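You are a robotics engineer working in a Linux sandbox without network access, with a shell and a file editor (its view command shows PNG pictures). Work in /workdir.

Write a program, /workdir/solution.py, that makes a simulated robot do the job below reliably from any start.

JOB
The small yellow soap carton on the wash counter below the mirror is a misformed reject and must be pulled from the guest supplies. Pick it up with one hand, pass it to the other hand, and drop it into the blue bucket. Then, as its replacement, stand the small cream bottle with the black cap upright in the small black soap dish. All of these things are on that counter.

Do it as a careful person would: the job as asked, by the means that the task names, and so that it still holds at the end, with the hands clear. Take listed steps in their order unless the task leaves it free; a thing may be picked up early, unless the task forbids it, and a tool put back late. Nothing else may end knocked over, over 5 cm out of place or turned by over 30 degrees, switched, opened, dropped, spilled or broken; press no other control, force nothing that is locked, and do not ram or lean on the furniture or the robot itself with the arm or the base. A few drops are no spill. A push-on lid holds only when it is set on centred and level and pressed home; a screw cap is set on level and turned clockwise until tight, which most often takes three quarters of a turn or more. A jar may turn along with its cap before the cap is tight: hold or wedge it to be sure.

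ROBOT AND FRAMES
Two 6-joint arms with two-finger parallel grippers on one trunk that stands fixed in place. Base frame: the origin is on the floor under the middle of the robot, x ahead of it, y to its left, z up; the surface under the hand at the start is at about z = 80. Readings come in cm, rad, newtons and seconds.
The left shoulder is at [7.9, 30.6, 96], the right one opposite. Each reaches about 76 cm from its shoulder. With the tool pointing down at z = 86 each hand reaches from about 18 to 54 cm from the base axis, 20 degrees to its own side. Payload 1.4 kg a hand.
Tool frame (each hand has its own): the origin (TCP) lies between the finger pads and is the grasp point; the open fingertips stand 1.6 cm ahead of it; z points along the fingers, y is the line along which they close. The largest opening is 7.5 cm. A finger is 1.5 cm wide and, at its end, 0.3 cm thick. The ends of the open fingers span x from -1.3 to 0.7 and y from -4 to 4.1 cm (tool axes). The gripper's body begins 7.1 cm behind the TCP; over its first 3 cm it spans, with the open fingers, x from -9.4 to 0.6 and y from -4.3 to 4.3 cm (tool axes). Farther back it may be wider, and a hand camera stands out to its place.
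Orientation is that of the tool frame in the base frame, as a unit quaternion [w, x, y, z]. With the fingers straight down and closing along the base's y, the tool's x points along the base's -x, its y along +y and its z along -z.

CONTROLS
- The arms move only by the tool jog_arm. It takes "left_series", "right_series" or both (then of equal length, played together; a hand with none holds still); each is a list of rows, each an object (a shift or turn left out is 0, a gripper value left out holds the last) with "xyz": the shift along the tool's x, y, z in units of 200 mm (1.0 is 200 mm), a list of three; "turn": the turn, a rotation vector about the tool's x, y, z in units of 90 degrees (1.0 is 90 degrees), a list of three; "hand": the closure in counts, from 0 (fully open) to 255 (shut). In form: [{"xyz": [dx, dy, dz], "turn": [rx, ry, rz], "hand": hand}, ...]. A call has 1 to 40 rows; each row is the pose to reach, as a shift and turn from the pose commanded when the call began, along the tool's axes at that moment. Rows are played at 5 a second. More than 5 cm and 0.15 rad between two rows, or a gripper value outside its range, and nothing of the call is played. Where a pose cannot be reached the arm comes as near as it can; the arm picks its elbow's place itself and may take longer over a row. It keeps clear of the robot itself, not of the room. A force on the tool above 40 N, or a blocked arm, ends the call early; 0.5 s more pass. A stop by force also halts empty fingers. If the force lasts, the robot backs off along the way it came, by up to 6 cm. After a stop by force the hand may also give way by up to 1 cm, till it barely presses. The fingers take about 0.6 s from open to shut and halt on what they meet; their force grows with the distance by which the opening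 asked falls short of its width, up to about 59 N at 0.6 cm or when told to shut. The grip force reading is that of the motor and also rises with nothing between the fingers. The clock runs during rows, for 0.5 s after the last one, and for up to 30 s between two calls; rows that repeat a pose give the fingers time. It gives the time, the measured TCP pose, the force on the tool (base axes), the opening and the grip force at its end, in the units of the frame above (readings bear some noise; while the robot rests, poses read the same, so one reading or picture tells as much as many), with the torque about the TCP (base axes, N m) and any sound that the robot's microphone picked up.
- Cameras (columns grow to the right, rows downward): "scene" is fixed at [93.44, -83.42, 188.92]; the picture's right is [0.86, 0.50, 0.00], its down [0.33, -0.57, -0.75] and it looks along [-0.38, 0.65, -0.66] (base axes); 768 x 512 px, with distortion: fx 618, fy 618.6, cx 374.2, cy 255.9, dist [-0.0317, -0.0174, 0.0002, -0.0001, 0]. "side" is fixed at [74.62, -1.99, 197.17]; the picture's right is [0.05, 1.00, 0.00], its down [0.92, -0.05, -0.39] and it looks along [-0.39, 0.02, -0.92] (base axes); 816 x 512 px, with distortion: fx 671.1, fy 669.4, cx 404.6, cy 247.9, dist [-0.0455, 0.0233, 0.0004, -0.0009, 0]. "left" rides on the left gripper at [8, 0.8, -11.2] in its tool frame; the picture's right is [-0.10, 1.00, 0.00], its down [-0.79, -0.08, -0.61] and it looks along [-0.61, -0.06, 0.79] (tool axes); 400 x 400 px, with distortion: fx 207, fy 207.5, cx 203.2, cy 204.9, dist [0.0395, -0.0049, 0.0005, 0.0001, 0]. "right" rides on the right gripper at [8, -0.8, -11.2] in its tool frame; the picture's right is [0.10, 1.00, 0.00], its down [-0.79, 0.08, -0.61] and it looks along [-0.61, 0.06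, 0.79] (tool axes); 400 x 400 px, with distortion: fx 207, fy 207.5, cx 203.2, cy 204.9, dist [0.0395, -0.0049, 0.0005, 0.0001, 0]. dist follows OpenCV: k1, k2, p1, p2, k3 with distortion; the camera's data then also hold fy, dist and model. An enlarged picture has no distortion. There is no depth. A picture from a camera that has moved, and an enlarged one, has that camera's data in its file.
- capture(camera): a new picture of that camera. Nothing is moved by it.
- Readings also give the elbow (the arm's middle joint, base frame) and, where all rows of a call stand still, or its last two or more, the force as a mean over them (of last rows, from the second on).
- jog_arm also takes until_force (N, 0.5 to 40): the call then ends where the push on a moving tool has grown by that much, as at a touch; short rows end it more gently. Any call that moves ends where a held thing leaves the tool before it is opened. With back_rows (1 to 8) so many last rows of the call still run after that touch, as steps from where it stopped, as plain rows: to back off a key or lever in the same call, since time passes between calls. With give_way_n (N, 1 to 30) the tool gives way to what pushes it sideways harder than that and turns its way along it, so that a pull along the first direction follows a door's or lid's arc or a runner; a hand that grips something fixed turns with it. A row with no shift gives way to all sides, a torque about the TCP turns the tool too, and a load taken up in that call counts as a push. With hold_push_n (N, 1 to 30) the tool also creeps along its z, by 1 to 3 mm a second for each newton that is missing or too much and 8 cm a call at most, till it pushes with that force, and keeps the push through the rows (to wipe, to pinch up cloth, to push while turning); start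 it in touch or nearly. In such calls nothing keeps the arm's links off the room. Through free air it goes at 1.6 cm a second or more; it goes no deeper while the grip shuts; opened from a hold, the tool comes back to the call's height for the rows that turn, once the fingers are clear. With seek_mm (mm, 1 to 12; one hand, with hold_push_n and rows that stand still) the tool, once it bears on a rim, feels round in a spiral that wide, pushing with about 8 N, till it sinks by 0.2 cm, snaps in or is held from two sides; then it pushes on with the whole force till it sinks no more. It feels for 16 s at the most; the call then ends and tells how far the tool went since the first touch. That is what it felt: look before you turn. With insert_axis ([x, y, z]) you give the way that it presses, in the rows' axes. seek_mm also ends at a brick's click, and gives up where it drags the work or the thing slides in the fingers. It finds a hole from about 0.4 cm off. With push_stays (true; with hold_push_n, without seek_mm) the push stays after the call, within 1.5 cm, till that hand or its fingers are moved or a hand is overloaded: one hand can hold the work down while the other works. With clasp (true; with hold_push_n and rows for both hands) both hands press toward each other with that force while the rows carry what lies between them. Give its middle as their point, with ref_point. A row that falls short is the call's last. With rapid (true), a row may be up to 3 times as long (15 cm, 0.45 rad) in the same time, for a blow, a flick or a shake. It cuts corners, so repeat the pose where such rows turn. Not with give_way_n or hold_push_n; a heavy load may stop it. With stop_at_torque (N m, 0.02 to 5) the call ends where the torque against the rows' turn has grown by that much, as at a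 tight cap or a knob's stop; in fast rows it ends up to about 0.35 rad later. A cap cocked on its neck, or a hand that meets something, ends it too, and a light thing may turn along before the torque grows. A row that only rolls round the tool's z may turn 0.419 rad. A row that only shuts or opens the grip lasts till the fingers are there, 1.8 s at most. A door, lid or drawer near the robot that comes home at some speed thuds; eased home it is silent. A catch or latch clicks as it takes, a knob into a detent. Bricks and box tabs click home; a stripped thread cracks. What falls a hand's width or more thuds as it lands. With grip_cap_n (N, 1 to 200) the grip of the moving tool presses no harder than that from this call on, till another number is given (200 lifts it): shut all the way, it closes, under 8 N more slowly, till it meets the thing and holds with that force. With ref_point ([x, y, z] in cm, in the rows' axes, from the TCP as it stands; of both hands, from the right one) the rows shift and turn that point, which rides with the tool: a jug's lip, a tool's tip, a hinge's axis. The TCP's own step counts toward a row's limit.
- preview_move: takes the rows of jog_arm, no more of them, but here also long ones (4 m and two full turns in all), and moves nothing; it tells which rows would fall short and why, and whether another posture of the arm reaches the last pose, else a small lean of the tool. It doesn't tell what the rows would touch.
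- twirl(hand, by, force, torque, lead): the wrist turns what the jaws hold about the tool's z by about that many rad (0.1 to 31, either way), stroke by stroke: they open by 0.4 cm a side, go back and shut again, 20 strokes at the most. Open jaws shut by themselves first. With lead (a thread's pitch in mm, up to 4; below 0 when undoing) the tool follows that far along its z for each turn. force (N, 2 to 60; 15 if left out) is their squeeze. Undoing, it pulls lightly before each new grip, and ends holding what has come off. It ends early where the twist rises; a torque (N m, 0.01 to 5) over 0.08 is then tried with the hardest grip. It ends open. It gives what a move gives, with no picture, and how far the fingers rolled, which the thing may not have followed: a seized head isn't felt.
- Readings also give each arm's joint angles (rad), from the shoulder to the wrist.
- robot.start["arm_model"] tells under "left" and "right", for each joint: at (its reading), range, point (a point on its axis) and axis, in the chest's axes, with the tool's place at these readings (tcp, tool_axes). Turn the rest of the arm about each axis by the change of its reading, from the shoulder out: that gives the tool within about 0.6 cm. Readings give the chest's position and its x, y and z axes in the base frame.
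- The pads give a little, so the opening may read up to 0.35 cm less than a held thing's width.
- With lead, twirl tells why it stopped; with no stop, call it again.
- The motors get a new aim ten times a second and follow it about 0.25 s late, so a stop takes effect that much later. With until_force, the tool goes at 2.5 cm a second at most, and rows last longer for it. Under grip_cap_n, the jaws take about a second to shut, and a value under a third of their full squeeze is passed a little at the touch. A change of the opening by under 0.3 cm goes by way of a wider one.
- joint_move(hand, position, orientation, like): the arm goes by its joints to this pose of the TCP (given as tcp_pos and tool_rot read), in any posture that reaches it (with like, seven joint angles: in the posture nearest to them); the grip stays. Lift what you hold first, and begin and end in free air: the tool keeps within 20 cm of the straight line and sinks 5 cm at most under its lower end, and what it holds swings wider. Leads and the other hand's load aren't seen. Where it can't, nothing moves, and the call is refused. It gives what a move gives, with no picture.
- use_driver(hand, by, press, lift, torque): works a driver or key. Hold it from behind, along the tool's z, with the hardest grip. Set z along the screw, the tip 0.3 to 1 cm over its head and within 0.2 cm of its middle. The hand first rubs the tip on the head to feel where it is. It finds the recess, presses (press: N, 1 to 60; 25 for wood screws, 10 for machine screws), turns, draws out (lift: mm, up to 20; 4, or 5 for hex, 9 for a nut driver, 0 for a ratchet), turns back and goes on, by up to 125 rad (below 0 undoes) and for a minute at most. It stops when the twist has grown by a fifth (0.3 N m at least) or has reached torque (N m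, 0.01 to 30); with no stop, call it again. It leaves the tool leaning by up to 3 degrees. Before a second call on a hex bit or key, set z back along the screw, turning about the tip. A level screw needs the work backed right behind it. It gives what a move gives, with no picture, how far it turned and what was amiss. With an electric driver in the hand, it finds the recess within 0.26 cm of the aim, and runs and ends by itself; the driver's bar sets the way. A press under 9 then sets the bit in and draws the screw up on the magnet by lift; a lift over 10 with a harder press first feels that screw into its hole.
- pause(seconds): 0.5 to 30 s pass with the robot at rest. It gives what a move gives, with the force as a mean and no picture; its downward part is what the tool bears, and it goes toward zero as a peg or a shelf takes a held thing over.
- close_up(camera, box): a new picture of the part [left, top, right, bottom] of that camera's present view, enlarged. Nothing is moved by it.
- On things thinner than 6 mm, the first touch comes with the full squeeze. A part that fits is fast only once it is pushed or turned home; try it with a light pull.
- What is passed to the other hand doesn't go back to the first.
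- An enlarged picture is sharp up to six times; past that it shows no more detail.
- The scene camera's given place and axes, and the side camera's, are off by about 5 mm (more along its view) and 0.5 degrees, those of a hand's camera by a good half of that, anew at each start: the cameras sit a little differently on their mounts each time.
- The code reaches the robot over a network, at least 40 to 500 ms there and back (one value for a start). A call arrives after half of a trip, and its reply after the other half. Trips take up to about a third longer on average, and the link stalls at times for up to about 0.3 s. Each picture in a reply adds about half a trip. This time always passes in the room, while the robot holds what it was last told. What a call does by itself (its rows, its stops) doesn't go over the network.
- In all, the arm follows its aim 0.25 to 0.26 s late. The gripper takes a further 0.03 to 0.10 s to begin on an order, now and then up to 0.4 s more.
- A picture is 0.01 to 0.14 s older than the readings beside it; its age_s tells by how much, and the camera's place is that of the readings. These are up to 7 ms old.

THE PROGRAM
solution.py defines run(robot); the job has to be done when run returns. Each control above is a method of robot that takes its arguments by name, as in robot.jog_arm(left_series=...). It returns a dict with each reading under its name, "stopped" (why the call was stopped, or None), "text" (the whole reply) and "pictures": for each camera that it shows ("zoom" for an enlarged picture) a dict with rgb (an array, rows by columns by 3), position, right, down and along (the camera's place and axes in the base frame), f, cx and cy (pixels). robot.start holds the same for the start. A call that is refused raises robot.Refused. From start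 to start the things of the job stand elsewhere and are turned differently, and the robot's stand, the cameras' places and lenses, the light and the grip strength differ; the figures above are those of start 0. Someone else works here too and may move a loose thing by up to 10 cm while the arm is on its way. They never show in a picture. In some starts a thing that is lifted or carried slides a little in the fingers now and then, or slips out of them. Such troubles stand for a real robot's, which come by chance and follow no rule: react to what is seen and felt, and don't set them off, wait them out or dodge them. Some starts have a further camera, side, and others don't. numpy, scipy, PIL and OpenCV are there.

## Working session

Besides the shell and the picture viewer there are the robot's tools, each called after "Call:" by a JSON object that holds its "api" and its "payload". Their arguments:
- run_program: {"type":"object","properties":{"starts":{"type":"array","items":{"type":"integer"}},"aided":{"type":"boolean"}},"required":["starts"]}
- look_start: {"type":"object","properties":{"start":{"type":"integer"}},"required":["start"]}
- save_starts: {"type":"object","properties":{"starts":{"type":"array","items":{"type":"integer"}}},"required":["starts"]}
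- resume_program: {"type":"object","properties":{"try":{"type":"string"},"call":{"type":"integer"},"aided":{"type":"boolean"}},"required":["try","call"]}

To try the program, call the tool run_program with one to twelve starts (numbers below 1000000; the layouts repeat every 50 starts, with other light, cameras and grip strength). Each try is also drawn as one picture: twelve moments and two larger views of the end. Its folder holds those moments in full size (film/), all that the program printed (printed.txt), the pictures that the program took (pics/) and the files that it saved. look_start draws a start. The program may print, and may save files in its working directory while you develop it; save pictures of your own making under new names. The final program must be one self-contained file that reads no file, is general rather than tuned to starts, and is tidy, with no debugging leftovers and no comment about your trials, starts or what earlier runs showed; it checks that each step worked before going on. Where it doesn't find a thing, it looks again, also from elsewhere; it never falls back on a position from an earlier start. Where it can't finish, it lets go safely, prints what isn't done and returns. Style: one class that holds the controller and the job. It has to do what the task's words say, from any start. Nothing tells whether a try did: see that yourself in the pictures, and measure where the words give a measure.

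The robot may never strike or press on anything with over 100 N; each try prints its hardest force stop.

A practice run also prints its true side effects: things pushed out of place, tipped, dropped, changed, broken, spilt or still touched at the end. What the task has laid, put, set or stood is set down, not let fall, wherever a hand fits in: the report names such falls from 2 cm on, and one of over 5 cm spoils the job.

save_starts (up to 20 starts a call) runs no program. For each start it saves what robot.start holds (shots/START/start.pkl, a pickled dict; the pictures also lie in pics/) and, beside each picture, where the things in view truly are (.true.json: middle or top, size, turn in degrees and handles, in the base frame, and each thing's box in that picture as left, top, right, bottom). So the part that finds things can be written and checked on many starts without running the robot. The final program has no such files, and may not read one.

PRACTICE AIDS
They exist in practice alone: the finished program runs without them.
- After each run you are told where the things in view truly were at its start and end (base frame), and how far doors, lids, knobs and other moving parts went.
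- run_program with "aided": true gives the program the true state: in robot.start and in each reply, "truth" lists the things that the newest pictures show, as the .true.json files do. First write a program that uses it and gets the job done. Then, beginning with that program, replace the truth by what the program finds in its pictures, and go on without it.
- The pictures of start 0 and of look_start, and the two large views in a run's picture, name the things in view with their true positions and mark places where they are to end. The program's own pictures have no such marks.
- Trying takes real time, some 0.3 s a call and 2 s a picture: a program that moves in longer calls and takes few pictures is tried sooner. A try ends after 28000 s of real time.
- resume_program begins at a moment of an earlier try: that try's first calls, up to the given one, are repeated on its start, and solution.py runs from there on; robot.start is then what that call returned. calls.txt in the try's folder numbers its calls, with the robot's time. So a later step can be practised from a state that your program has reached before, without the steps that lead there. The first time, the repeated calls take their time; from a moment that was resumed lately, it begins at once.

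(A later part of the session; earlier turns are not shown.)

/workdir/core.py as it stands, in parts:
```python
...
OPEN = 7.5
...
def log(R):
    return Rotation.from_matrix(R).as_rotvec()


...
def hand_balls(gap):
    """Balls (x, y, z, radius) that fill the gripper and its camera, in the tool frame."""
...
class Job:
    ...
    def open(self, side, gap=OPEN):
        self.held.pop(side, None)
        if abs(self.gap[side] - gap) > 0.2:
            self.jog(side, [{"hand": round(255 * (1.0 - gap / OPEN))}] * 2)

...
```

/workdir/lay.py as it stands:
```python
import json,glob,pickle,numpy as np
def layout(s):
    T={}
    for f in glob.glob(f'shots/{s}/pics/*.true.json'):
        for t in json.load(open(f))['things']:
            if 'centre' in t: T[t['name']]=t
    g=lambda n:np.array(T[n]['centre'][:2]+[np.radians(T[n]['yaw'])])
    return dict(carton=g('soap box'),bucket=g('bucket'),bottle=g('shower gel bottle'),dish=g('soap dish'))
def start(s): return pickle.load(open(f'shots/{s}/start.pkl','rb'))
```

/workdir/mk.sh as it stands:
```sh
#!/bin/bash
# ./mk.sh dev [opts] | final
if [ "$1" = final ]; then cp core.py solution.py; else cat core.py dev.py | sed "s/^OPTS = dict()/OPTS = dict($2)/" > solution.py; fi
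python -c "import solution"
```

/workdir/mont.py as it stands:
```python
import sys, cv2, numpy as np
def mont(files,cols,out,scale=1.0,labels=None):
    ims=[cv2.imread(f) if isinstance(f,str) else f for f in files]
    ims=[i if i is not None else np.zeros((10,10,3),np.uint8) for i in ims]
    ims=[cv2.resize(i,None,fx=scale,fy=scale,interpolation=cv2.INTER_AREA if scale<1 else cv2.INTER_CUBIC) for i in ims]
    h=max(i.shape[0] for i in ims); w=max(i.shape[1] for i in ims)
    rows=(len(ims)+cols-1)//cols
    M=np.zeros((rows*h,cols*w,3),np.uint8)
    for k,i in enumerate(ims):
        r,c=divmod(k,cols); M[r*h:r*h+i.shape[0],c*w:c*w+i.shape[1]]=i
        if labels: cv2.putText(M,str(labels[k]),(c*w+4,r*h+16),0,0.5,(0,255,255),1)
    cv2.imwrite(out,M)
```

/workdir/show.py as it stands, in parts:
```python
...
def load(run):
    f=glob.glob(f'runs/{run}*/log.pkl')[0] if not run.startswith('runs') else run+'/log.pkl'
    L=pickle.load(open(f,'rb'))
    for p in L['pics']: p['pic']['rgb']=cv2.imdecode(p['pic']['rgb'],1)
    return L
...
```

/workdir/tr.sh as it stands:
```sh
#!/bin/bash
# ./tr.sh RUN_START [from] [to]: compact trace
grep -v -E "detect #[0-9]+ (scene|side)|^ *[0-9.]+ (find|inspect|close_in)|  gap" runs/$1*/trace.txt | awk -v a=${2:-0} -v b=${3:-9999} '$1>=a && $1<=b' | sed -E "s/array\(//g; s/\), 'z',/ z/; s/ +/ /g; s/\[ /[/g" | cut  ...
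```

```bash
cd /workdir && export OMP_NUM_THREADS=1 OPENBLAS_NUM_THREADS=1 MALLOC_TRIM_THRESHOLD_=1000000000 MALLOC_MMAP_THRESHOLD_=1000000000 && ./mk.sh dev && cp core.py core_v8a.py && (python mock2.py plain "range(100,130)" 1 > v/mp.txt 2>&1; cat v/mp.txt)
```

```text
ok 30 of 30 time 25.0 moves 28 with hits 0
{'carton': [2.0, 2.7, 4.0], 'bottle': [3.3, 3.5, 4.3], 'dish': [0.4, 0.8, 1.0], 'bucket': [0.0, 1.2, 2.6], 'counter': [1.0, 1.1, 1.2], 'arm': [2.6, 3.2, 4.8], 'slack': [0.2, 0.9, 2.5], 'fall': [2.3, 2.4, 2.4]}
[('Rc Lc in Rb', 26), ('Rb up Rc Lc in Rb', 4)]
Counter({'the right arm has no free way': 1})
Counter()
```

Call:
{"api": "run_program", "payload": {"starts": [30,35,73,77,80,85], "aided": true}}

```text
start 30: the program ran to its end; ended at 226 s after 98 calls; force stops 0; side effects: none; picture: runs/033_start30/film.png
truly, at the start (base frame, cm): soap box middle [68.6, -12.6, 80.8], turned -151.0 degrees; bucket middle [63.2, 20.8, 93.2], turned 180.0 degrees; shower gel bottle middle [61.7, 0.6, 84.5], turned 48.0 degrees; soap dish top [63.1, -24.1, 80.5], turned -107.0 degrees; soap dish middle [63.1, -24.1, 80.8], turned -107.0 degrees; towel ring middle [41.0, -45.0, 67.0], turned to 0.0 degrees (shut 0.0, open 100.0); bucket handle middle [63.3, 34.1, 103.8], turned to 93.0 degrees (shut 93.0, open -93.0); bottle cap middle [61.7, 0.6, 88.6], turned 48.0 degrees
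truly, at the end (base frame, cm): soap box middle [57.1, 19.8, 81.2], turned 55.0 degrees; bucket middle [63.2, 20.8, 93.2], turned 180.0 degrees; shower gel bottle middle [63.4, -25.1, 85.0], turned 49.0 degrees; soap dish top [63.1, -24.1, 80.5], turned -107.0 degrees; bottle cap middle [63.4, -25.1, 89.1], turned 49.0 degrees; bucket handle middle [63.3, 34.1, 103.8], turned to 93.0 degrees (shut 93.0, open -93.0); soap dish middle [63.1, -24.1, 80.8], turned -107.0 degrees; towel ring middle [41.0, -45.0, 67.0], turned to 0.0 degrees (shut 0.0, open 100.0)
truly, parts that move: towel ring turns from 0 (shut) to 100 (open) degrees: 0 at the start, 0 to 0 on the way, 0 at the end; bucket handle turns from 93 (shut) to -93 (open) degrees: 93 at the start, 93 to 93 on the way, 93 at the end; basin stopper slides from 0 (shut) to 13 (open) mm: 13 at the start, 13 to 13 on the way, 13 at the end
END 225.5 passed True discarded True placed True pics 50 F 14

start 35: the program ran to its end; ended at 204 s after 90 calls; force stops 0; side effects: none; picture: runs/033_start35/film.png
truly, at the start (base frame, cm): soap box middle [50.6, -7.4, 80.8], turned 172.0 degrees; bucket middle [57.9, 23.6, 93.2], turned 0.0 degrees; shower gel bottle middle [59.4, -1.9, 84.5], turned 15.0 degrees; soap dish top [62.0, -12.3, 80.5], turned 174.0 degrees; towel ring middle [31.0, -45.0, 67.0], turned to 0.0 degrees (shut 0.0, open 100.0); soap dish middle [62.0, -12.3, 80.8], turned 174.0 degrees; squeegee middle [70.3, 51.8, 81.2], turned 90.0 degrees; bottle cap middle [59.4, -1.9, 88.6], turned 15.0 degrees; top drawer middle [58.2, 45.2, 58.0], slid to 0.0 (shut 0.0, open 38.0); bucket handle middle [58.0, 10.3, 103.8], turned to 93.0 degrees (shut 93.0, open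 -93.0); cleaning cloth middle [78.6, -39.5, 81.8], its own corners [[77.1, -31.4, 80.7], [78.5, -43.7, 81.4], [78.6, -38.8, 83.1], [78.0, -34.6, 80.9]], 35% lying open; round tray middle [79.2, -39.5, 81.5], turned -90.0 degrees; sponge middle [79.0, 44.0, 81.6]
truly, at the end (base frame, cm): soap box middle [52.7, 28.6, 81.2], turned -129.0 degrees; bucket middle [57.9, 23.6, 93.2], turned 0.0 degrees; shower gel bottle middle [62.1, -12.2, 85.0], turned -4.0 degrees; soap dish top [62.0, -12.3, 80.5], turned 174.0 degrees; bottle cap middle [62.1, -12.2, 89.1], turned -4.0 degrees; towel ring middle [31.0, -45.0, 67.0], turned to 0.0 degrees (shut 0.0, open 100.0); soap dish middle [62.0, -12.3, 80.8], turned 174.0 degrees
truly, parts that move: towel ring turns from 0 (shut) to 100 (open) degrees: 0 at the start, 0 to 0 on the way, 0 at the end; top drawer slides from 0 (shut) to 380 (open) mm: 0 at the start, 0 to 0 on the way, 0 at the end; bucket handle turns from 93 (shut) to -93 (open) degrees: 93 at the start, 93 to 93 on the way, 93 at the end; right cupboard door turns from 0 (shut) to 100 (open) degrees: 0 at the start, 0 to 0 on the way, 0 at the end; basin stopper slides from 0 (shut) to 13 (open) mm: 13 at the start, 13 to 13 on the way, 13 at the end
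END 203.7 passed True discarded True placed True pics 46 F 11

start 73: the program ran to its end; ended at 213 s after 91 calls; force stops 0; side effects: none; picture: runs/033_start73/film.png
truly, at the start (base frame, cm): soap box middle [52.9, -16.5, 80.8], turned 3.0 degrees; bucket middle [63.1, 15.9, 93.2], turned -9.0 degrees; shower gel bottle middle [70.0, -6.3, 84.5], turned 80.0 degrees; soap dish top [67.0, -17.9, 80.5], turned -77.0 degrees; towel ring middle [41.0, -50.0, 67.0], turned to 0.0 degrees (shut 0.0, open 100.0); soap dish middle [67.0, -17.9, 80.8], turned -77.0 degrees; bucket handle middle [61.1, 2.8, 103.8], turned to 93.0 degrees (shut 93.0, open -93.0); bottle cap middle [70.0, -6.3, 88.6], turned 80.0 degrees; squeegee middle [80.3, 46.8, 81.2], turned 90.0 degrees; top drawer middle [68.2, 40.2, 58.0], slid to 0.0 (shut 0.0, open 38.0)
truly, at the end (base frame, cm): soap box middle [63.8, 16.1, 82.5], turned -40.0 degrees; bucket middle [63.1, 15.9, 93.2], turned -9.0 degrees; shower gel bottle middle [67.4, -17.9, 85.0], turned 77.0 degrees; soap dish top [67.0, -17.9, 80.5], turned -77.0 degrees; bottle cap middle [67.4, -17.9, 89.1], turned 77.0 degrees; bucket handle middle [61.1, 2.8, 103.8], turned to 93.0 degrees (shut 93.0, open -93.0)
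truly, parts that move: towel ring turns from 0 (shut) to 100 (open) degrees: 0 at the start, 0 to 0 on the way, 0 at the end; bucket handle turns from 93 (shut) to -93 (open) degrees: 93 at the start, 93 to 93 on the way, 93 at the end; top drawer slides from 0 (shut) to 380 (open) mm: 0 at the start, 0 to 0 on the way, 0 at the end; right cupboard door turns from 0 (shut) to 100 (open) degrees: 0 at the start, 0 to 0 on the way, 0 at the end; basin stopper slides from 0 (shut) to 13 (open) mm: 13 at the start, 13 to 13 on the way, 13 at the end
END 213.3 passed True discarded True placed True pics 50 F 15

start 77: the program ran to its end; ended at 460 s after 199 calls; force stops 0; side effects: none; picture: runs/033_start77/film.png
truly, at the start (base frame, cm): soap box middle [66.0, -6.7, 80.8], turned -179.0 degrees; bucket middle [61.3, 16.0, 93.2], turned -177.0 degrees; shower gel bottle middle [59.3, -2.4, 84.5], turned -141.0 degrees; soap dish top [51.6, -23.7, 80.5], turned 96.0 degrees; soap dish middle [51.6, -23.7, 80.8], turned 96.0 degrees; towel ring middle [41.0, -45.0, 67.0], turned to 0.0 degrees (shut 0.0, open 100.0); bucket handle middle [60.6, 29.3, 103.8], turned to 93.0 degrees (shut 93.0, open -93.0); bottle cap middle [59.3, -2.4, 88.6], turned -141.0 degrees
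truly, at the end (base frame, cm): soap box middle [56.1, 13.3, 81.2], turned 94.0 degrees; bucket middle [61.3, 16.0, 93.2], turned -177.0 degrees; shower gel bottle middle [51.7, -23.9, 85.0], turned 159.0 degrees; soap dish top [51.6, -23.7, 80.5], turned 95.0 degrees; bottle cap middle [51.7, -23.9, 89.1], turned 159.0 degrees; soap dish middle [51.6, -23.7, 80.8], turned 95.0 degrees; bucket handle middle [60.6, 29.2, 103.8], turned to 93.0 degrees (shut 93.0, open -93.0); towel ring middle [41.0, -45.0, 67.0], turned to 0.0 degrees (shut 0.0, open 100.0)
truly, parts that move: towel ring turns from 0 (shut) to 100 (open) degrees: 0 at the start, 0 to 0 on the way, 0 at the end; bucket handle turns from 93 (shut) to -93 (open) degrees: 93 at the start, 93 to 93 on the way, 93 at the end; basin stopper slides from 0 (shut) to 13 (open) mm: 13 at the start, 13 to 13 on the way, 13 at the end
Setback: the bottle slid in the fingers
Setback: the bottle slipped out of the right hand
Setback: the bottle slid in the fingers
Setback: the bottle slid in the fingers
END 460.0 passed True discarded True placed True pics 96 F 10

start 80: the program ran to its end; ended at 211 s after 90 calls; force stops 0; side effects: none; picture: runs/033_start80/film.png
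truly, at the start (base frame, cm): soap box middle [68.6, -12.6, 80.8], turned -151.0 degrees; bucket middle [63.2, 20.8, 93.2], turned 180.0 degrees; shower gel bottle middle [61.7, 0.6, 84.5], turned 48.0 degrees; soap dish top [63.1, -24.1, 80.5], turned -107.0 degrees; soap dish middle [63.1, -24.1, 80.8], turned -107.0 degrees; towel ring middle [41.0, -45.0, 67.0], turned to 0.0 degrees (shut 0.0, open 100.0); bucket handle middle [63.3, 34.1, 103.8], turned to 93.0 degrees (shut 93.0, open -93.0); bottle cap middle [61.7, 0.6, 88.6], turned 48.0 degrees
truly, at the end (base frame, cm): soap box middle [60.2, 27.0, 81.2], turned -140.0 degrees; bucket middle [63.2, 20.8, 93.2], turned 180.0 degrees; shower gel bottle middle [63.1, -24.5, 85.0], turned 43.0 degrees; soap dish top [63.1, -24.1, 80.5], turned -107.0 degrees; bottle cap middle [63.1, -24.5, 89.1], turned 43.0 degrees; bucket handle middle [63.3, 34.1, 103.8], turned to 93.0 degrees (shut 93.0, open -93.0); soap dish middle [63.1, -24.1, 80.8], turned -107.0 degrees; towel ring middle [41.0, -45.0, 67.0], turned to 0.0 degrees (shut 0.0, open 100.0)
truly, parts that move: towel ring turns from 0 (shut) to 100 (open) degrees: 0 at the start, 0 to 0 on the way, 0 at the end; bucket handle turns from 93 (shut) to -93 (open) degrees: 93 at the start, 93 to 93 on the way, 93 at the end; basin stopper slides from 0 (shut) to 13 (open) mm: 13 at the start, 13 to 13 on the way, 13 at the end
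END 211.3 passed True discarded True placed True pics 49 F 13

start 85: the program ran to its end; ended at 236 s after 97 calls; force stops 0; side effects: none; picture: runs/033_start85/film.png
truly, at the start (base frame, cm): soap box middle [50.6, -7.4, 80.8], turned 172.0 degrees; bucket middle [57.9, 23.6, 93.2], turned 0.0 degrees; shower gel bottle middle [59.4, -1.9, 84.5], turned 15.0 degrees; soap dish top [62.0, -12.3, 80.5], turned 174.0 degrees; towel ring middle [31.0, -45.0, 67.0], turned to 0.0 degrees (shut 0.0, open 100.0); soap dish middle [62.0, -12.3, 80.8], turned 174.0 degrees; squeegee middle [70.3, 51.8, 81.2], turned 90.0 degrees; bottle cap middle [59.4, -1.9, 88.6], turned 15.0 degrees; top drawer middle [58.2, 45.2, 58.0], slid to 0.0 (shut 0.0, open 38.0); bucket handle middle [58.0, 10.3, 103.8], turned to 93.0 degrees (shut 93.0, open -93.0); cleaning cloth middle [78.6, -39.5, 81.8], its own corners [[77.1, -31.4, 80.7], [78.5, -43.7, 81.4], [78.6, -38.8, 83.1], [78.0, -34.6, 80.9]], 35% lying open; round tray middle [79.2, -39.5, 81.5], turned -90.0 degrees; sponge middle [79.0, 44.0, 81.6]
truly, at the end (base frame, cm): soap box middle [53.6, 29.5, 81.2], turned -143.0 degrees; bucket middle [57.9, 23.6, 93.2], turned 0.0 degrees; shower gel bottle middle [62.1, -13.6, 85.0], turned -1.0 degrees; soap dish top [62.0, -12.3, 80.5], turned 174.0 degrees; bottle cap middle [62.1, -13.6, 89.1], turned -1.0 degrees; towel ring middle [31.0, -45.0, 67.0], turned to 0.0 degrees (shut 0.0, open 100.0); soap dish middle [62.0, -12.3, 80.8], turned 174.0 degrees
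truly, parts that move: towel ring turns from 0 (shut) to 100 (open) degrees: 0 at the start, 0 to 0 on the way, 0 at the end; top drawer slides from 0 (shut) to 380 (open) mm: 0 at the start, 0 to 0 on the way, 0 at the end; bucket handle turns from 93 (shut) to -93 (open) degrees: 93 at the start, 93 to 93 on the way, 93 at the end; right cupboard door turns from 0 (shut) to 100 (open) degrees: 0 at the start, 0 to 0 on the way, 0 at the end; basin stopper slides from 0 (shut) to 13 (open) mm: 13 at the start, 13 to 13 on the way, 13 at the end
END 235.6 passed True discarded True placed True pics 48 F 11
```

```bash
cd /workdir && export OMP_NUM_THREADS=1 OPENBLAS_NUM_THREADS=1; cat > t_drop2.py <<'EOF'
from off import *
import glob
for f in sorted(sum([glob.glob(f'runs/{r}*/log.pkl') for r in sys.argv[1].split(',')],[])):
    L=pickle.load(open(f,'rb'));best=None
    for p in L['pics']:
        h=p['held'].get('left');T={t['name']:t for t in p['truth'] or [] if 'centre' in t}
        if h and h[0]=='carton' and 'bucket' in p['things'] and 'soap box' in T and 'bucket' in T:
            P,R=p['pose']['left'];c=P+R@h[1][0]
            if np.linalg.norm((c-p['things']['bucket'][0])[:2])<8:
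                e=np.array(T['soap box']['centre'])-c;b=np.array(T['bucket']['centre'])
                H=hand_balls(OPEN);m=P+e+H[:,:3]@R.T-b
                d=np.hypot(np.hypot(m[:,0],m[:,1])-13.7,np.maximum(m[:,2]-13.3,0))-H[:,3]-.4
                best=f[5:-8],'z %.1f'%(c+e)[2],'err',e,'bucket err',(b-p['things']['bucket'][0])[:2],'off %.1f'%np.linalg.norm((c+e-b)[:2]),'clear %.1f'%d.min()
    if best: print(*best)
EOF
python t_drop2.py 033; ./tr.sh 033_start77 | grep -E "grip|!!|pick|release|set_down|stand_b|gap" | cut -c1-150
```

```text
033_start30 z 109.2 err [ 0.39 -0.18  2.08] bucket err [0.31 0.53] off 4.6 clear 5.1
033_start35 z 109.9 err [-1.27 -0.15  2.29] bucket err [-0.16 -0.17] off 5.4 clear 6.4
033_start73 z 109.4 err [-0.82  0.7   1.65] bucket err [0.14 0.35] off 6.5 clear 5.3
033_start77 z 112.5 err [ 1.37 -0.73 -0.12] bucket err [ 0.64 -0.32] off 3.4 clear 4.3
033_start80 z 111.0 err [-0.37 -1.17  2.03] bucket err [0.09 0.07] off 4.9 clear 6.0
033_start85 z 109.9 err [-1.23  0.35  1.85] bucket err [0.5  0.11] off 5.9 clear 7.2
 17.9 pick carton
 53.9 grip [-0.38 0.16 -0.39] [89. -98. -47.] true [-0.13 -0.14 -0.61] tilt 2
 53.9 set_down right
 68.5 grip [-0.09 0.05 -0.56] [89. -98. -47.] true [-0.43 0.45 -0.38] tilt 2
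 68.5 release right ([65.15, -37.72, 84.25] z [0.79, 0.23, -0.58])) ([64.75, -37.79, 84.65]), 'z', [0., 0., 1.]))
 77.5 pick carton
 115.2 grip [-0.29 0.07 1.87] [0. -126. 0.] true [-0.65 -0.82 2.07] tilt 2
 125.9 grip [-0.21 0.12 1.73] [0. -126. -0.] true [-0.41 -1.1 1.45] tilt 19
 176.1 grip [1.48 -0.1 -0.3 ] [-2. 128. -127.] true [1.02 -0.44 1.29] tilt 19
 215.1 pick bottle
 251.6 grip [0.3 0.13 0.94] [63. -124. -26.] true [-0.1 1.35 1.87] tilt 1
 251.6 release right ([62.86, -38.19, 85.69] z [0.66, -0.16, -0.74])) ([64.75, -37.79, 84.65]), 'z', [0., 0., 1.]))
 260.1 !! the bottle slid in the fingers
 260.1 pick bottle
 288.4 !! the bottle slipped out of the right hand
 300.6 pick bottle
 342.6 grip [0.75 0.19 0.82] [-6. -137. 1.] true [0.14 -0.14 1.69] tilt 3
 342.6 release right ([63.6 , -36.08, 85.81] z [0.66, -0.05, -0.75])) ([64.68, -35.96, 84.65]), 'z', [0., 0., 1.]))
 351.5 !! the bottle slid in the fingers
 351.5 pick bottle
 379.3 grip [0.44 0.17 0.63] [-6. -136. 1.] true [0.06 0.6 1.46] tilt 2
 379.3 release right ([63.5 , -36.44, 85.64] z [0.68, -0.04, -0.73])) ([64.68, -35.96, 84.65]), 'z', [0., 0., 1.]))
 387.9 !! the bottle slid in the fingers
 387.9 pick bottle
 417.6 grip [-0.06 0.16 -0.4 ] [-6. -136. 1.] true [-0.4 1.04 0.34] tilt 2
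 417.6 stand_bottle
 424.7 grip [-0.04 0.2 -0.44] [-6. -136. 1.] true [-0.46 0.66 0.17] tilt 0
 433.4 grip [-0.03 0.14 -0.46] [-6. -136. 1.] true [-0.52 0.51 0.2 ] tilt 1
 442.8 grip [-0.05 0.17 -0.45] [-6. -136. 1.] true [-0.57 0.78 0.07] tilt 2
 442.8 release right ([50.69, -24.38, 84.74] z [0.69, -0.05, -0.72])) ([50.18, -23.91, 85.08]), 'z', [0., 0., 1.]))
```

Call:
{"api": "run_program", "payload": {"starts": [81,82,83,84,86,87,88,89,135,185,127,130], "aided": true}}

```text
start 81: the program ran to its end; ended at 191 s after 86 calls; force stops 0; side effects: none; picture: runs/034_start81/film.png
truly, at the start (base frame, cm): soap box middle [57.1, -19.5, 80.8], turned 118.0 degrees; bucket middle [57.6, 22.7, 93.2], turned 88.0 degrees; shower gel bottle middle [57.5, 1.5, 84.5], turned -154.0 degrees; soap dish top [52.2, -31.4, 80.5], turned 83.0 degrees; soap dish middle [52.2, -31.4, 80.8], turned 83.0 degrees; towel ring middle [31.0, -45.0, 67.0], turned to 0.0 degrees (shut 0.0, open 100.0); squeegee middle [70.3, 51.8, 81.2], turned 90.0 degrees; bottle cap middle [57.5, 1.5, 88.6], turned -154.0 degrees; top drawer middle [58.2, 45.2, 58.0], slid to 0.0 (shut 0.0, open 38.0); cleaning cloth middle [78.6, -39.5, 81.8], its own corners [[77.1, -31.4, 80.7], [78.5, -43.7, 81.4], [78.6, -38.8, 83.1], [78.0, -34.6, 80.9]], 35% lying open; bucket handle middle [70.9, 22.3, 103.8], turned to 93.0 degrees (shut 93.0, open -93.0); round tray middle [79.2, -39.5, 81.5], turned -90.0 degrees; sponge middle [79.0, 44.0, 81.6]
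truly, at the end (base frame, cm): soap box middle [62.5, 24.2, 82.5], turned 173.0 degrees; bucket middle [57.6, 22.7, 93.2], turned 88.0 degrees; shower gel bottle middle [52.1, -31.7, 85.0], turned -163.0 degrees; soap dish top [52.2, -31.4, 80.5], turned 83.0 degrees; bottle cap middle [52.1, -31.7, 89.1], turned -163.0 degrees; soap dish middle [52.2, -31.4, 80.8], turned 83.0 degrees; towel ring middle [31.0, -45.0, 67.0], turned to 0.0 degrees (shut 0.0, open 100.0)
truly, parts that move: towel ring turns from 0 (shut) to 100 (open) degrees: 0 at the start, 0 to 0 on the way, 0 at the end; top drawer slides from 0 (shut) to 380 (open) mm: 0 at the start, 0 to 0 on the way, 0 at the end; bucket handle turns from 93 (shut) to -93 (open) degrees: 93 at the start, 93 to 93 on the way, 93 at the end; basin stopper slides from 0 (shut) to 13 (open) mm: 13 at the start, 13 to 13 on the way, 13 at the end
END 190.5 passed True discarded True placed True pics 47 F 10

start 82: the program ran to its end; ended at 193 s after 88 calls; force stops 0; side effects: none; picture: runs/034_start82/film.png
truly, at the start (base frame, cm): soap box middle [49.6, -8.1, 80.8], turned -111.0 degrees; bucket middle [56.9, 21.8, 93.2], turned 80.0 degrees; shower gel bottle middle [51.0, -0.5, 84.5], turned -103.0 degrees; soap dish top [49.7, -26.8, 80.5], turned 164.0 degrees; soap dish middle [49.7, -26.8, 80.8], turned 164.0 degrees; towel ring middle [36.0, -45.0, 67.0], turned to 0.0 degrees (shut 0.0, open 100.0); bottle cap middle [51.0, -0.5, 88.6], turned -103.0 degrees; squeegee middle [75.3, 51.8, 81.2], turned 90.0 degrees; top drawer middle [63.2, 45.2, 58.0], slid to 0.0 (shut 0.0, open 38.0); bucket handle middle [70.0, 19.5, 103.8], turned to 93.0 degrees (shut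 93.0, open -93.0)
truly, at the end (base frame, cm): soap box middle [56.9, 28.0, 81.2], turned -165.0 degrees; bucket middle [56.9, 21.8, 93.2], turned 80.0 degrees; shower gel bottle middle [49.9, -26.8, 85.0], turned -103.0 degrees; soap dish top [49.7, -26.8, 80.5], turned 164.0 degrees; bottle cap middle [49.9, -26.8, 89.1], turned -103.0 degrees; soap dish middle [49.7, -26.8, 80.8], turned 164.0 degrees; towel ring middle [36.0, -45.0, 67.0], turned to 0.0 degrees (shut 0.0, open 100.0)
truly, parts that move: towel ring turns from 0 (shut) to 100 (open) degrees: 0 at the start, 0 to 0 on the way, 0 at the end; top drawer slides from 0 (shut) to 380 (open) mm: 0 at the start, 0 to 0 on the way, 0 at the end; bucket handle turns from 93 (shut) to -93 (open) degrees: 93 at the start, 93 to 93 on the way, 93 at the end; right cupboard door turns from 0 (shut) to 100 (open) degrees: 0 at the start, 0 to 0 on the way, 0 at the end
END 192.9 passed True discarded True placed True pics 49 F 10

start 83: the program ran to its end; ended at 217 s after 104 calls; force stops 0; side effects: none; picture: runs/034_start83/film.png
truly, at the start (base frame, cm): soap box middle [44.8, -21.9, 80.8], turned 34.0 degrees; bucket middle [59.8, 19.5, 93.2], turned -102.0 degrees; shower gel bottle middle [64.4, -8.3, 84.5], turned 73.0 degrees; soap dish top [52.5, -35.0, 80.5], turned 73.0 degrees; soap dish middle [52.5, -35.0, 80.8], turned 73.0 degrees; bucket handle middle [46.8, 22.2, 103.8], turned to 93.0 degrees (shut 93.0, open -93.0); towel ring middle [36.0, -45.0, 67.0], turned to 0.0 degrees (shut 0.0, open 100.0); bottle cap middle [64.4, -8.3, 88.6], turned 73.0 degrees
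truly, at the end (base frame, cm): soap box middle [53.7, 22.5, 83.4], turned -65.0 degrees; bucket middle [59.8, 19.5, 93.2], turned -102.0 degrees; shower gel bottle middle [53.2, -35.3, 85.0], turned 73.0 degrees; soap dish top [52.5, -35.0, 80.5], turned 73.0 degrees; bottle cap middle [53.2, -35.3, 89.1], turned 73.0 degrees; bucket handle middle [46.8, 22.2, 103.8], turned to 93.0 degrees (shut 93.0, open -93.0); soap dish middle [52.5, -35.0, 80.8], turned 73.0 degrees; towel ring middle [36.0, -45.0, 67.0], turned to 0.0 degrees (shut 0.0, open 100.0)
truly, parts that move: bucket handle turns from 93 (shut) to -93 (open) degrees: 93 at the start, 93 to 93 on the way, 93 at the end; towel ring turns from 0 (shut) to 100 (open) degrees: 0 at the start, 0 to 0 on the way, 0 at the end; right cupboard door turns from 0 (shut) to 100 (open) degrees: 0 at the start, 0 to 0 on the way, 0 at the end; basin stopper slides from 0 (shut) to 13 (open) mm: 13 at the start, 13 to 13 on the way, 13 at the end
END 217.3 passed True discarded True placed True pics 52 F 9

start 84: the program ran to its end; ended at 187 s after 82 calls; force stops 0; side effects: none; picture: runs/034_start84/film.png
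truly, at the start (base frame, cm): soap box middle [43.8, -12.3, 80.8], turned -81.0 degrees; bucket middle [55.0, 22.4, 93.2], turned -92.0 degrees; shower gel bottle middle [55.8, 3.1, 84.5], turned -165.0 degrees; soap dish top [63.8, -5.7, 80.5], turned -90.0 degrees; bucket handle middle [41.7, 22.9, 103.8], turned to 93.0 degrees (shut 93.0, open -93.0); towel ring middle [36.0, -40.0, 67.0], turned to 0.0 degrees (shut 0.0, open 100.0); soap dish middle [63.8, -5.7, 80.8], turned -90.0 degrees; bottle cap middle [55.8, 3.1, 88.6], turned -165.0 degrees; squeegee middle [75.3, 56.8, 81.2], turned 90.0 degrees; top drawer middle [63.2, 50.2, 58.0], slid to 0.0 (shut 0.0, open 38.0)
truly, at the end (base frame, cm): soap box middle [52.3, 17.7, 81.2], turned 120.0 degrees; bucket middle [55.0, 22.4, 93.2], turned -92.0 degrees; shower gel bottle middle [63.7, -5.8, 85.0], turned -166.0 degrees; soap dish top [63.8, -5.7, 80.5], turned -90.0 degrees; bucket handle middle [41.7, 22.9, 103.8], turned to 93.0 degrees (shut 93.0, open -93.0); towel ring middle [36.0, -40.0, 67.0], turned to 0.0 degrees (shut 0.0, open 100.0)
truly, parts that move: bucket handle turns from 93 (shut) to -93 (open) degrees: 93 at the start, 93 to 93 on the way, 93 at the end; towel ring turns from 0 (shut) to 100 (open) degrees: 0 at the start, 0 to 0 on the way, 0 at the end; top drawer slides from 0 (shut) to 380 (open) mm: 0 at the start, 0 to 0 on the way, 0 at the end; right cupboard door turns from 0 (shut) to 100 (open) degrees: 0 at the start, 0 to 0 on the way, 0 at the end; basin stopper slides from 0 (shut) to 13 (open) mm: 13 at the start, 13 to 13 on the way, 13 at the end
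END 186.7 passed True discarded True placed True pics 44 F 7

start 86: the program ran to its end; ended at 260 s after 122 calls; force stops 0; side effects: none; picture: runs/034_start86/film.png
truly, at the start (base frame, cm): soap box middle [59.4, -14.6, 80.8], turned -67.0 degrees; bucket middle [56.9, 20.9, 93.2], turned -180.0 degrees; shower gel bottle middle [53.1, -2.8, 84.5], turned 21.0 degrees; soap dish top [46.8, -28.5, 80.5], turned 30.0 degrees; soap dish middle [46.8, -28.5, 80.8], turned 30.0 degrees; bucket handle middle [56.8, 34.2, 103.8], turned to 93.0 degrees (shut 93.0, open -93.0); towel ring middle [31.0, -45.0, 67.0], turned to 0.0 degrees (shut 0.0, open 100.0); bottle cap middle [53.1, -2.8, 88.6], turned 21.0 degrees; squeegee middle [70.3, 51.8, 81.2], turned 90.0 degrees; top drawer middle [58.2, 45.2, 58.0], slid to 0.0 (shut 0.0, open 38.0); cleaning cloth middle [78.6, -39.5, 81.8], its own corners [[77.1, -31.4, 80.7], [78.5, -43.7, 81.4], [78.6, -38.8, 83.1], [78.0, -34.6, 80.9]], 35% lying open; round tray middle [79.2, -39.5, 81.5], turned -90.0 degrees; sponge middle [79.0, 44.0, 81.6]
truly, at the end (base frame, cm): soap box middle [58.6, 22.3, 81.2], turned -153.0 degrees; bucket middle [56.9, 20.9, 93.2], turned -180.0 degrees; shower gel bottle middle [47.2, -28.4, 85.0], turned 10.0 degrees; soap dish top [46.8, -28.5, 80.5], turned 30.0 degrees; bottle cap middle [47.2, -28.4, 89.1], turned 10.0 degrees; soap dish middle [46.8, -28.5, 80.8], turned 30.0 degrees; bucket handle middle [56.8, 34.2, 103.8], turned to 93.0 degrees (shut 93.0, open -93.0); towel ring middle [31.0, -45.0, 67.0], turned to 0.0 degrees (shut 0.0, open 100.0)
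truly, parts that move: bucket handle turns from 93 (shut) to -93 (open) degrees: 93 at the start, 93 to 93 on the way, 93 at the end; towel ring turns from 0 (shut) to 100 (open) degrees: 0 at the start, 0 to 0 on the way, 0 at the end; top drawer slides from 0 (shut) to 380 (open) mm: 0 at the start, 0 to 0 on the way, 0 at the end; basin stopper slides from 0 (shut) to 13 (open) mm: 13 at the start, 13 to 13 on the way, 13 at the end
Setback: the right hand does not see the carton where it was
END 259.9 passed True discarded True placed True pics 62 F 10

start 87: the program ran to its end; ended at 216 s after 94 calls; force stops 0; side effects: none; picture: runs/034_start87/film.png
truly, at the start (base frame, cm): soap box middle [42.4, -11.2, 80.8], turned 157.0 degrees; bucket middle [48.4, 15.2, 93.2], turned 15.0 degrees; shower gel bottle middle [55.7, -9.4, 84.5], turned -18.0 degrees; soap dish top [53.1, -31.9, 80.5], turned -32.0 degrees; soap dish middle [53.1, -31.9, 80.8], turned -32.0 degrees; bottle cap middle [55.7, -9.4, 88.6], turned -18.0 degrees; towel ring middle [31.0, -50.0, 67.0], turned to 0.0 degrees (shut 0.0, open 100.0); squeegee middle [70.3, 46.8, 81.2], turned 90.0 degrees; top drawer middle [58.2, 40.2, 58.0], slid to 0.0 (shut 0.0, open 38.0); bucket handle middle [51.8, 2.4, 103.8], turned to 93.0 degrees (shut 93.0, open -93.0); sponge middle [79.0, 39.0, 81.6]; cleaning cloth middle [78.6, -44.5, 81.8], its own corners [[77.1, -36.4, 80.7], [78.5, -48.7, 81.4], [78.6, -43.8, 83.1], [78.0, -39.6, 80.9]], 35% lying open; round tray middle [79.2, -44.5, 81.5], turned -90.0 degrees
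truly, at the end (base frame, cm): soap box middle [44.5, 10.0, 81.2], turned 47.0 degrees; bucket middle [48.4, 15.2, 93.2], turned 15.0 degrees; shower gel bottle middle [53.3, -31.5, 85.0], turned -19.0 degrees; soap dish top [53.1, -31.9, 80.5], turned -32.0 degrees; bottle cap middle [53.3, -31.5, 89.1], turned -19.0 degrees; soap dish middle [53.1, -31.9, 80.8], turned -32.0 degrees; bucket handle middle [51.8, 2.4, 103.8], turned to 93.0 degrees (shut 93.0, open -93.0); towel ring middle [31.0, -50.0, 67.0], turned to 0.0 degrees (shut 0.0, open 100.0)
truly, parts that move: towel ring turns from 0 (shut) to 100 (open) degrees: 0 at the start, 0 to 0 on the way, 0 at the end; top drawer slides from 0 (shut) to 380 (open) mm: 0 at the start, 0 to 0 on the way, 0 at the end; bucket handle turns from 93 (shut) to -93 (open) degrees: 93 at the start, 93 to 93 on the way, 93 at the end; right cupboard door turns from 0 (shut) to 100 (open) degrees: 0 at the start, 0 to 0 on the way, 0 at the end; basin stopper slides from 0 (shut) to 13 (open) mm: 13 at the start, 13 to 13 on the way, 13 at the end
END 216.0 passed True discarded True placed True pics 51 F 8

start 88: the program ran to its end; ended at 631 s after 207 calls; force stops 0; side effects: none; picture: runs/034_start88/film.png
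truly, at the start (base frame, cm): soap box middle [50.0, -13.3, 80.8], turned -168.0 degrees; bucket middle [64.8, 24.1, 93.2], turned 179.0 degrees; shower gel bottle middle [56.7, -10.5, 84.5], turned 1.0 degrees; soap dish top [66.1, -11.4, 80.5], turned -3.0 degrees; towel ring middle [41.0, -45.0, 67.0], turned to 0.0 degrees (shut 0.0, open 100.0); bottle cap middle [56.7, -10.5, 88.6], turned 1.0 degrees; soap dish middle [66.1, -11.4, 80.8], turned -3.0 degrees; bucket handle middle [64.9, 37.4, 103.8], turned to 93.0 degrees (shut 93.0, open -93.0)
truly, at the end (base frame, cm): soap box middle [60.4, 25.9, 83.4], turned 1.0 degrees; bucket middle [64.8, 24.1, 93.2], turned 179.0 degrees; shower gel bottle middle [55.1, -28.3, 84.5], turned 39.0 degrees; soap dish top [66.1, -11.4, 80.5], turned -3.0 degrees; bottle cap middle [55.1, -28.3, 88.6], turned 39.0 degrees; bucket handle middle [64.9, 37.4, 103.8], turned to 93.0 degrees (shut 93.0, open -93.0)
truly, parts that move: towel ring turns from 0 (shut) to 100 (open) degrees: 0 at the start, 0 to 0 on the way, 0 at the end; bucket handle turns from 93 (shut) to -93 (open) degrees: 93 at the start, 93 to 93 on the way, 93 at the end; right cupboard door turns from 0 (shut) to 100 (open) degrees: 0 at the start, 0 to 0 on the way, 0 at the end
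Setback: the right hand does not see the carton where it was
Setback: the right hand cannot get at the dish with this grip
Setback: the right hand is not sure where the bottle is
Setback: the right hand does not see the bottle where it was
Setback: the right hand does not see the bottle where it was
Setback: the right hand does not see the bottle where it was
Setback: the right hand does not see the bottle where it was
Setback: the left arm was held up on its way
Setback: the left arm was held up on its way
Setback: the left arm was held up on its way
Setback: the left arm was held up on its way
Setback: the left arm was held up on its way
While clearing up: the right arm was held up on its way
While clearing up: the left arm was held up on its way
While clearing up: the left arm was held up on its way
Not done: stand the bottle in the soap dish
END 631.2 passed True discarded True placed False pics 103 F 12

start 89: the program ran to its end; ended at 208 s after 102 calls; force stops 0; side effects: none; picture: runs/034_start89/film.png
truly, at the start (base frame, cm): soap box middle [48.6, -18.8, 80.8], turned 19.0 degrees; bucket middle [61.8, 18.8, 93.2], turned -89.0 degrees; shower gel bottle middle [63.8, -11.4, 84.5], turned 164.0 degrees; soap dish top [52.5, -34.4, 80.5], turned 158.0 degrees; soap dish middle [52.5, -34.4, 80.8], turned 158.0 degrees; bucket handle middle [48.5, 18.5, 103.8], turned to 93.0 degrees (shut 93.0, open -93.0); towel ring middle [41.0, -50.0, 67.0], turned to 0.0 degrees (shut 0.0, open 100.0); bottle cap middle [63.8, -11.4, 88.6], turned 164.0 degrees
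truly, at the end (base frame, cm): soap box middle [55.4, 22.0, 83.4], turned -175.0 degrees; bucket middle [61.8, 18.8, 93.2], turned -89.0 degrees; shower gel bottle middle [52.5, -34.7, 85.0], turned 166.0 degrees; soap dish top [52.5, -34.4, 80.5], turned 158.0 degrees; bottle cap middle [52.5, -34.7, 89.1], turned 166.0 degrees; soap dish middle [52.5, -34.4, 80.8], turned 158.0 degrees; bucket handle middle [48.5, 18.5, 103.8], turned to 93.0 degrees (shut 93.0, open -93.0); towel ring middle [41.0, -50.0, 67.0], turned to 0.0 degrees (shut 0.0, open 100.0)
truly, parts that move: bucket handle turns from 93 (shut) to -93 (open) degrees: 93 at the start, 93 to 93 on the way, 93 at the end; towel ring turns from 0 (shut) to 100 (open) degrees: 0 at the start, 0 to 0 on the way, 0 at the end; right cupboard door turns from 0 (shut) to 100 (open) degrees: 0 at the start, 0 to 0 on the way, 0 at the end; basin stopper slides from 0 (shut) to 13 (open) mm: 13 at the start, 13 to 13 on the way, 13 at the end
END 207.7 passed True discarded True placed True pics 54 F 13

start 135: the program ran to its end; ended at 200 s after 85 calls; force stops 0; side effects: none; picture: runs/034_start135/film.png
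truly, at the start (base frame, cm): soap box middle [50.6, -7.4, 80.8], turned 172.0 degrees; bucket middle [57.9, 23.6, 93.2], turned 0.0 degrees; shower gel bottle middle [59.4, -1.9, 84.5], turned 15.0 degrees; soap dish top [62.0, -12.3, 80.5], turned 174.0 degrees; towel ring middle [31.0, -45.0, 67.0], turned to 0.0 degrees (shut 0.0, open 100.0); soap dish middle [62.0, -12.3, 80.8], turned 174.0 degrees; squeegee middle [70.3, 51.8, 81.2], turned 90.0 degrees; bottle cap middle [59.4, -1.9, 88.6], turned 15.0 degrees; top drawer middle [58.2, 45.2, 58.0], slid to 0.0 (shut 0.0, open 38.0); bucket handle middle [58.0, 10.3, 103.8], turned to 93.0 degrees (shut 93.0, open -93.0); round tray middle [79.2, -39.5, 81.5], turned -90.0 degrees; sponge middle [79.0, 44.0, 81.6]
truly, at the end (base frame, cm): soap box middle [52.7, 27.9, 81.2], turned -119.0 degrees; bucket middle [57.9, 23.6, 93.2], turned 1.0 degrees; shower gel bottle middle [62.6, -12.8, 85.0], turned -3.0 degrees; soap dish top [62.0, -12.3, 80.5], turned 174.0 degrees; bottle cap middle [62.6, -12.8, 89.1], turned -3.0 degrees; towel ring middle [31.0, -45.0, 67.0], turned to 0.0 degrees (shut 0.0, open 100.0); soap dish middle [62.0, -12.3, 80.8], turned 174.0 degrees
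truly, parts that move: towel ring turns from 0 (shut) to 100 (open) degrees: 0 at the start, 0 to 0 on the way, 0 at the end; top drawer slides from 0 (shut) to 380 (open) mm: 0 at the start, 0 to 0 on the way, 0 at the end; bucket handle turns from 93 (shut) to -93 (open) degrees: 93 at the start, 93 to 93 on the way, 93 at the end; right cupboard door turns from 0 (shut) to 100 (open) degrees: 0 at the start, 0 to 0 on the way, 0 at the end; basin stopper slides from 0 (shut) to 13 (open) mm: 13 at the start, 13 to 13 on the way, 13 at the end
END 200.0 passed True discarded True placed True pics 46 F 10

start 185: the program ran to its end; ended at 213 s after 95 calls; force stops 0; side effects: none; picture: runs/034_start185/film.png
truly, at the start (base frame, cm): soap box middle [50.6, -7.4, 80.8], turned 172.0 degrees; bucket middle [57.9, 23.6, 93.2], turned 0.0 degrees; shower gel bottle middle [59.4, -1.9, 84.5], turned 15.0 degrees; soap dish top [62.0, -12.3, 80.5], turned 174.0 degrees; towel ring middle [31.0, -45.0, 67.0], turned to 0.0 degrees (shut 0.0, open 100.0); soap dish middle [62.0, -12.3, 80.8], turned 174.0 degrees; squeegee middle [70.3, 51.8, 81.2], turned 90.0 degrees; bottle cap middle [59.4, -1.9, 88.6], turned 15.0 degrees; top drawer middle [58.2, 45.2, 58.0], slid to 0.0 (shut 0.0, open 38.0); bucket handle middle [58.0, 10.3, 103.8], turned to 93.0 degrees (shut 93.0, open -93.0); cleaning cloth middle [78.6, -39.5, 81.8], its own corners [[77.1, -31.4, 80.7], [78.5, -43.7, 81.4], [78.6, -38.8, 83.1], [78.0, -34.6, 80.9]], 35% lying open; round tray middle [79.2, -39.5, 81.5], turned -90.0 degrees; sponge middle [79.0, 44.0, 81.6]
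truly, at the end (base frame, cm): soap box middle [53.5, 28.9, 81.2], turned -128.0 degrees; bucket middle [57.9, 23.6, 93.2], turned 0.0 degrees; shower gel bottle middle [62.5, -12.9, 85.0], turned 0.0 degrees; soap dish top [62.0, -12.3, 80.5], turned 174.0 degrees; bottle cap middle [62.5, -12.9, 89.1], turned 0.0 degrees; towel ring middle [31.0, -45.0, 67.0], turned to 0.0 degrees (shut 0.0, open 100.0); soap dish middle [62.0, -12.3, 80.8], turned 174.0 degrees
truly, parts that move: towel ring turns from 0 (shut) to 100 (open) degrees: 0 at the start, 0 to 0 on the way, 0 at the end; top drawer slides from 0 (shut) to 380 (open) mm: 0 at the start, 0 to 0 on the way, 0 at the end; bucket handle turns from 93 (shut) to -93 (open) degrees: 93 at the start, 93 to 93 on the way, 93 at the end; right cupboard door turns from 0 (shut) to 100 (open) degrees: 0 at the start, 0 to 0 on the way, 0 at the end; basin stopper slides from 0 (shut) to 13 (open) mm: 13 at the start, 13 to 13 on the way, 13 at the end
END 212.5 passed True discarded True placed True pics 48 F 13

start 127: the program ran to its end; ended at 294 s after 129 calls; force stops 0; side effects: none; picture: runs/034_start127/film.png
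truly, at the start (base frame, cm): soap box middle [66.0, -6.7, 80.8], turned -179.0 degrees; bucket middle [61.3, 16.0, 93.2], turned -177.0 degrees; shower gel bottle middle [59.3, -2.4, 84.5], turned -141.0 degrees; soap dish top [51.6, -23.7, 80.5], turned 96.0 degrees; soap dish middle [51.6, -23.7, 80.8], turned 96.0 degrees; towel ring middle [41.0, -45.0, 67.0], turned to 0.0 degrees (shut 0.0, open 100.0); bucket handle middle [60.6, 29.3, 103.8], turned to 93.0 degrees (shut 93.0, open -93.0); bottle cap middle [59.3, -2.4, 88.6], turned -141.0 degrees
truly, at the end (base frame, cm): soap box middle [54.7, 19.2, 83.4], turned -54.0 degrees; bucket middle [61.3, 16.0, 93.2], turned -177.0 degrees; shower gel bottle middle [51.3, -23.6, 85.0], turned 156.0 degrees; soap dish top [51.6, -23.7, 80.5], turned 96.0 degrees; bottle cap middle [51.3, -23.6, 89.1], turned 156.0 degrees; soap dish middle [51.6, -23.7, 80.8], turned 96.0 degrees; bucket handle middle [60.6, 29.3, 103.8], turned to 93.0 degrees (shut 93.0, open -93.0); towel ring middle [41.0, -45.0, 67.0], turned to 0.0 degrees (shut 0.0, open 100.0)
truly, parts that move: towel ring turns from 0 (shut) to 100 (open) degrees: 0 at the start, 0 to 0 on the way, 0 at the end; bucket handle turns from 93 (shut) to -93 (open) degrees: 93 at the start, 93 to 93 on the way, 93 at the end; right cupboard door turns from 0 (shut) to 100 (open) degrees: 0 at the start, 0 to 0 on the way, 0 at the end
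END 293.6 passed True discarded True placed True pics 66 F 10

start 130: the program ran to its end; ended at 222 s after 95 calls; force stops 0; side effects: none; picture: runs/034_start130/film.png
truly, at the start (base frame, cm): soap box middle [68.6, -12.6, 80.8], turned -151.0 degrees; bucket middle [63.2, 20.8, 93.2], turned 180.0 degrees; shower gel bottle middle [61.7, 0.6, 84.5], turned 48.0 degrees; soap dish top [63.1, -24.1, 80.5], turned -107.0 degrees; soap dish middle [63.1, -24.1, 80.8], turned -107.0 degrees; towel ring middle [41.0, -45.0, 67.0], turned to 0.0 degrees (shut 0.0, open 100.0); bucket handle middle [63.3, 34.1, 103.8], turned to 93.0 degrees (shut 93.0, open -93.0); bottle cap middle [61.7, 0.6, 88.6], turned 48.0 degrees
truly, at the end (base frame, cm): soap box middle [59.0, 23.7, 83.4], turned -108.0 degrees; bucket middle [63.2, 20.8, 93.2], turned 180.0 degrees; shower gel bottle middle [63.4, -24.2, 85.0], turned 49.0 degrees; soap dish top [63.1, -24.1, 80.5], turned -107.0 degrees; bottle cap middle [63.4, -24.2, 89.1], turned 49.0 degrees; bucket handle middle [63.3, 34.1, 103.8], turned to 93.0 degrees (shut 93.0, open -93.0); soap dish middle [63.1, -24.1, 80.8], turned -107.0 degrees; towel ring middle [41.0, -45.0, 67.0], turned to 0.0 degrees (shut 0.0, open 100.0)
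truly, parts that move: towel ring turns from 0 (shut) to 100 (open) degrees: 0 at the start, 0 to 0 on the way, 0 at the end; bucket handle turns from 93 (shut) to -93 (open) degrees: 93 at the start, 93 to 93 on the way, 93 at the end; basin stopper slides from 0 (shut) to 13 (open) mm: 13 at the start, 13 to 13 on the way, 13 at the end
END 221.4 passed True discarded True placed True pics 51 F 14
```

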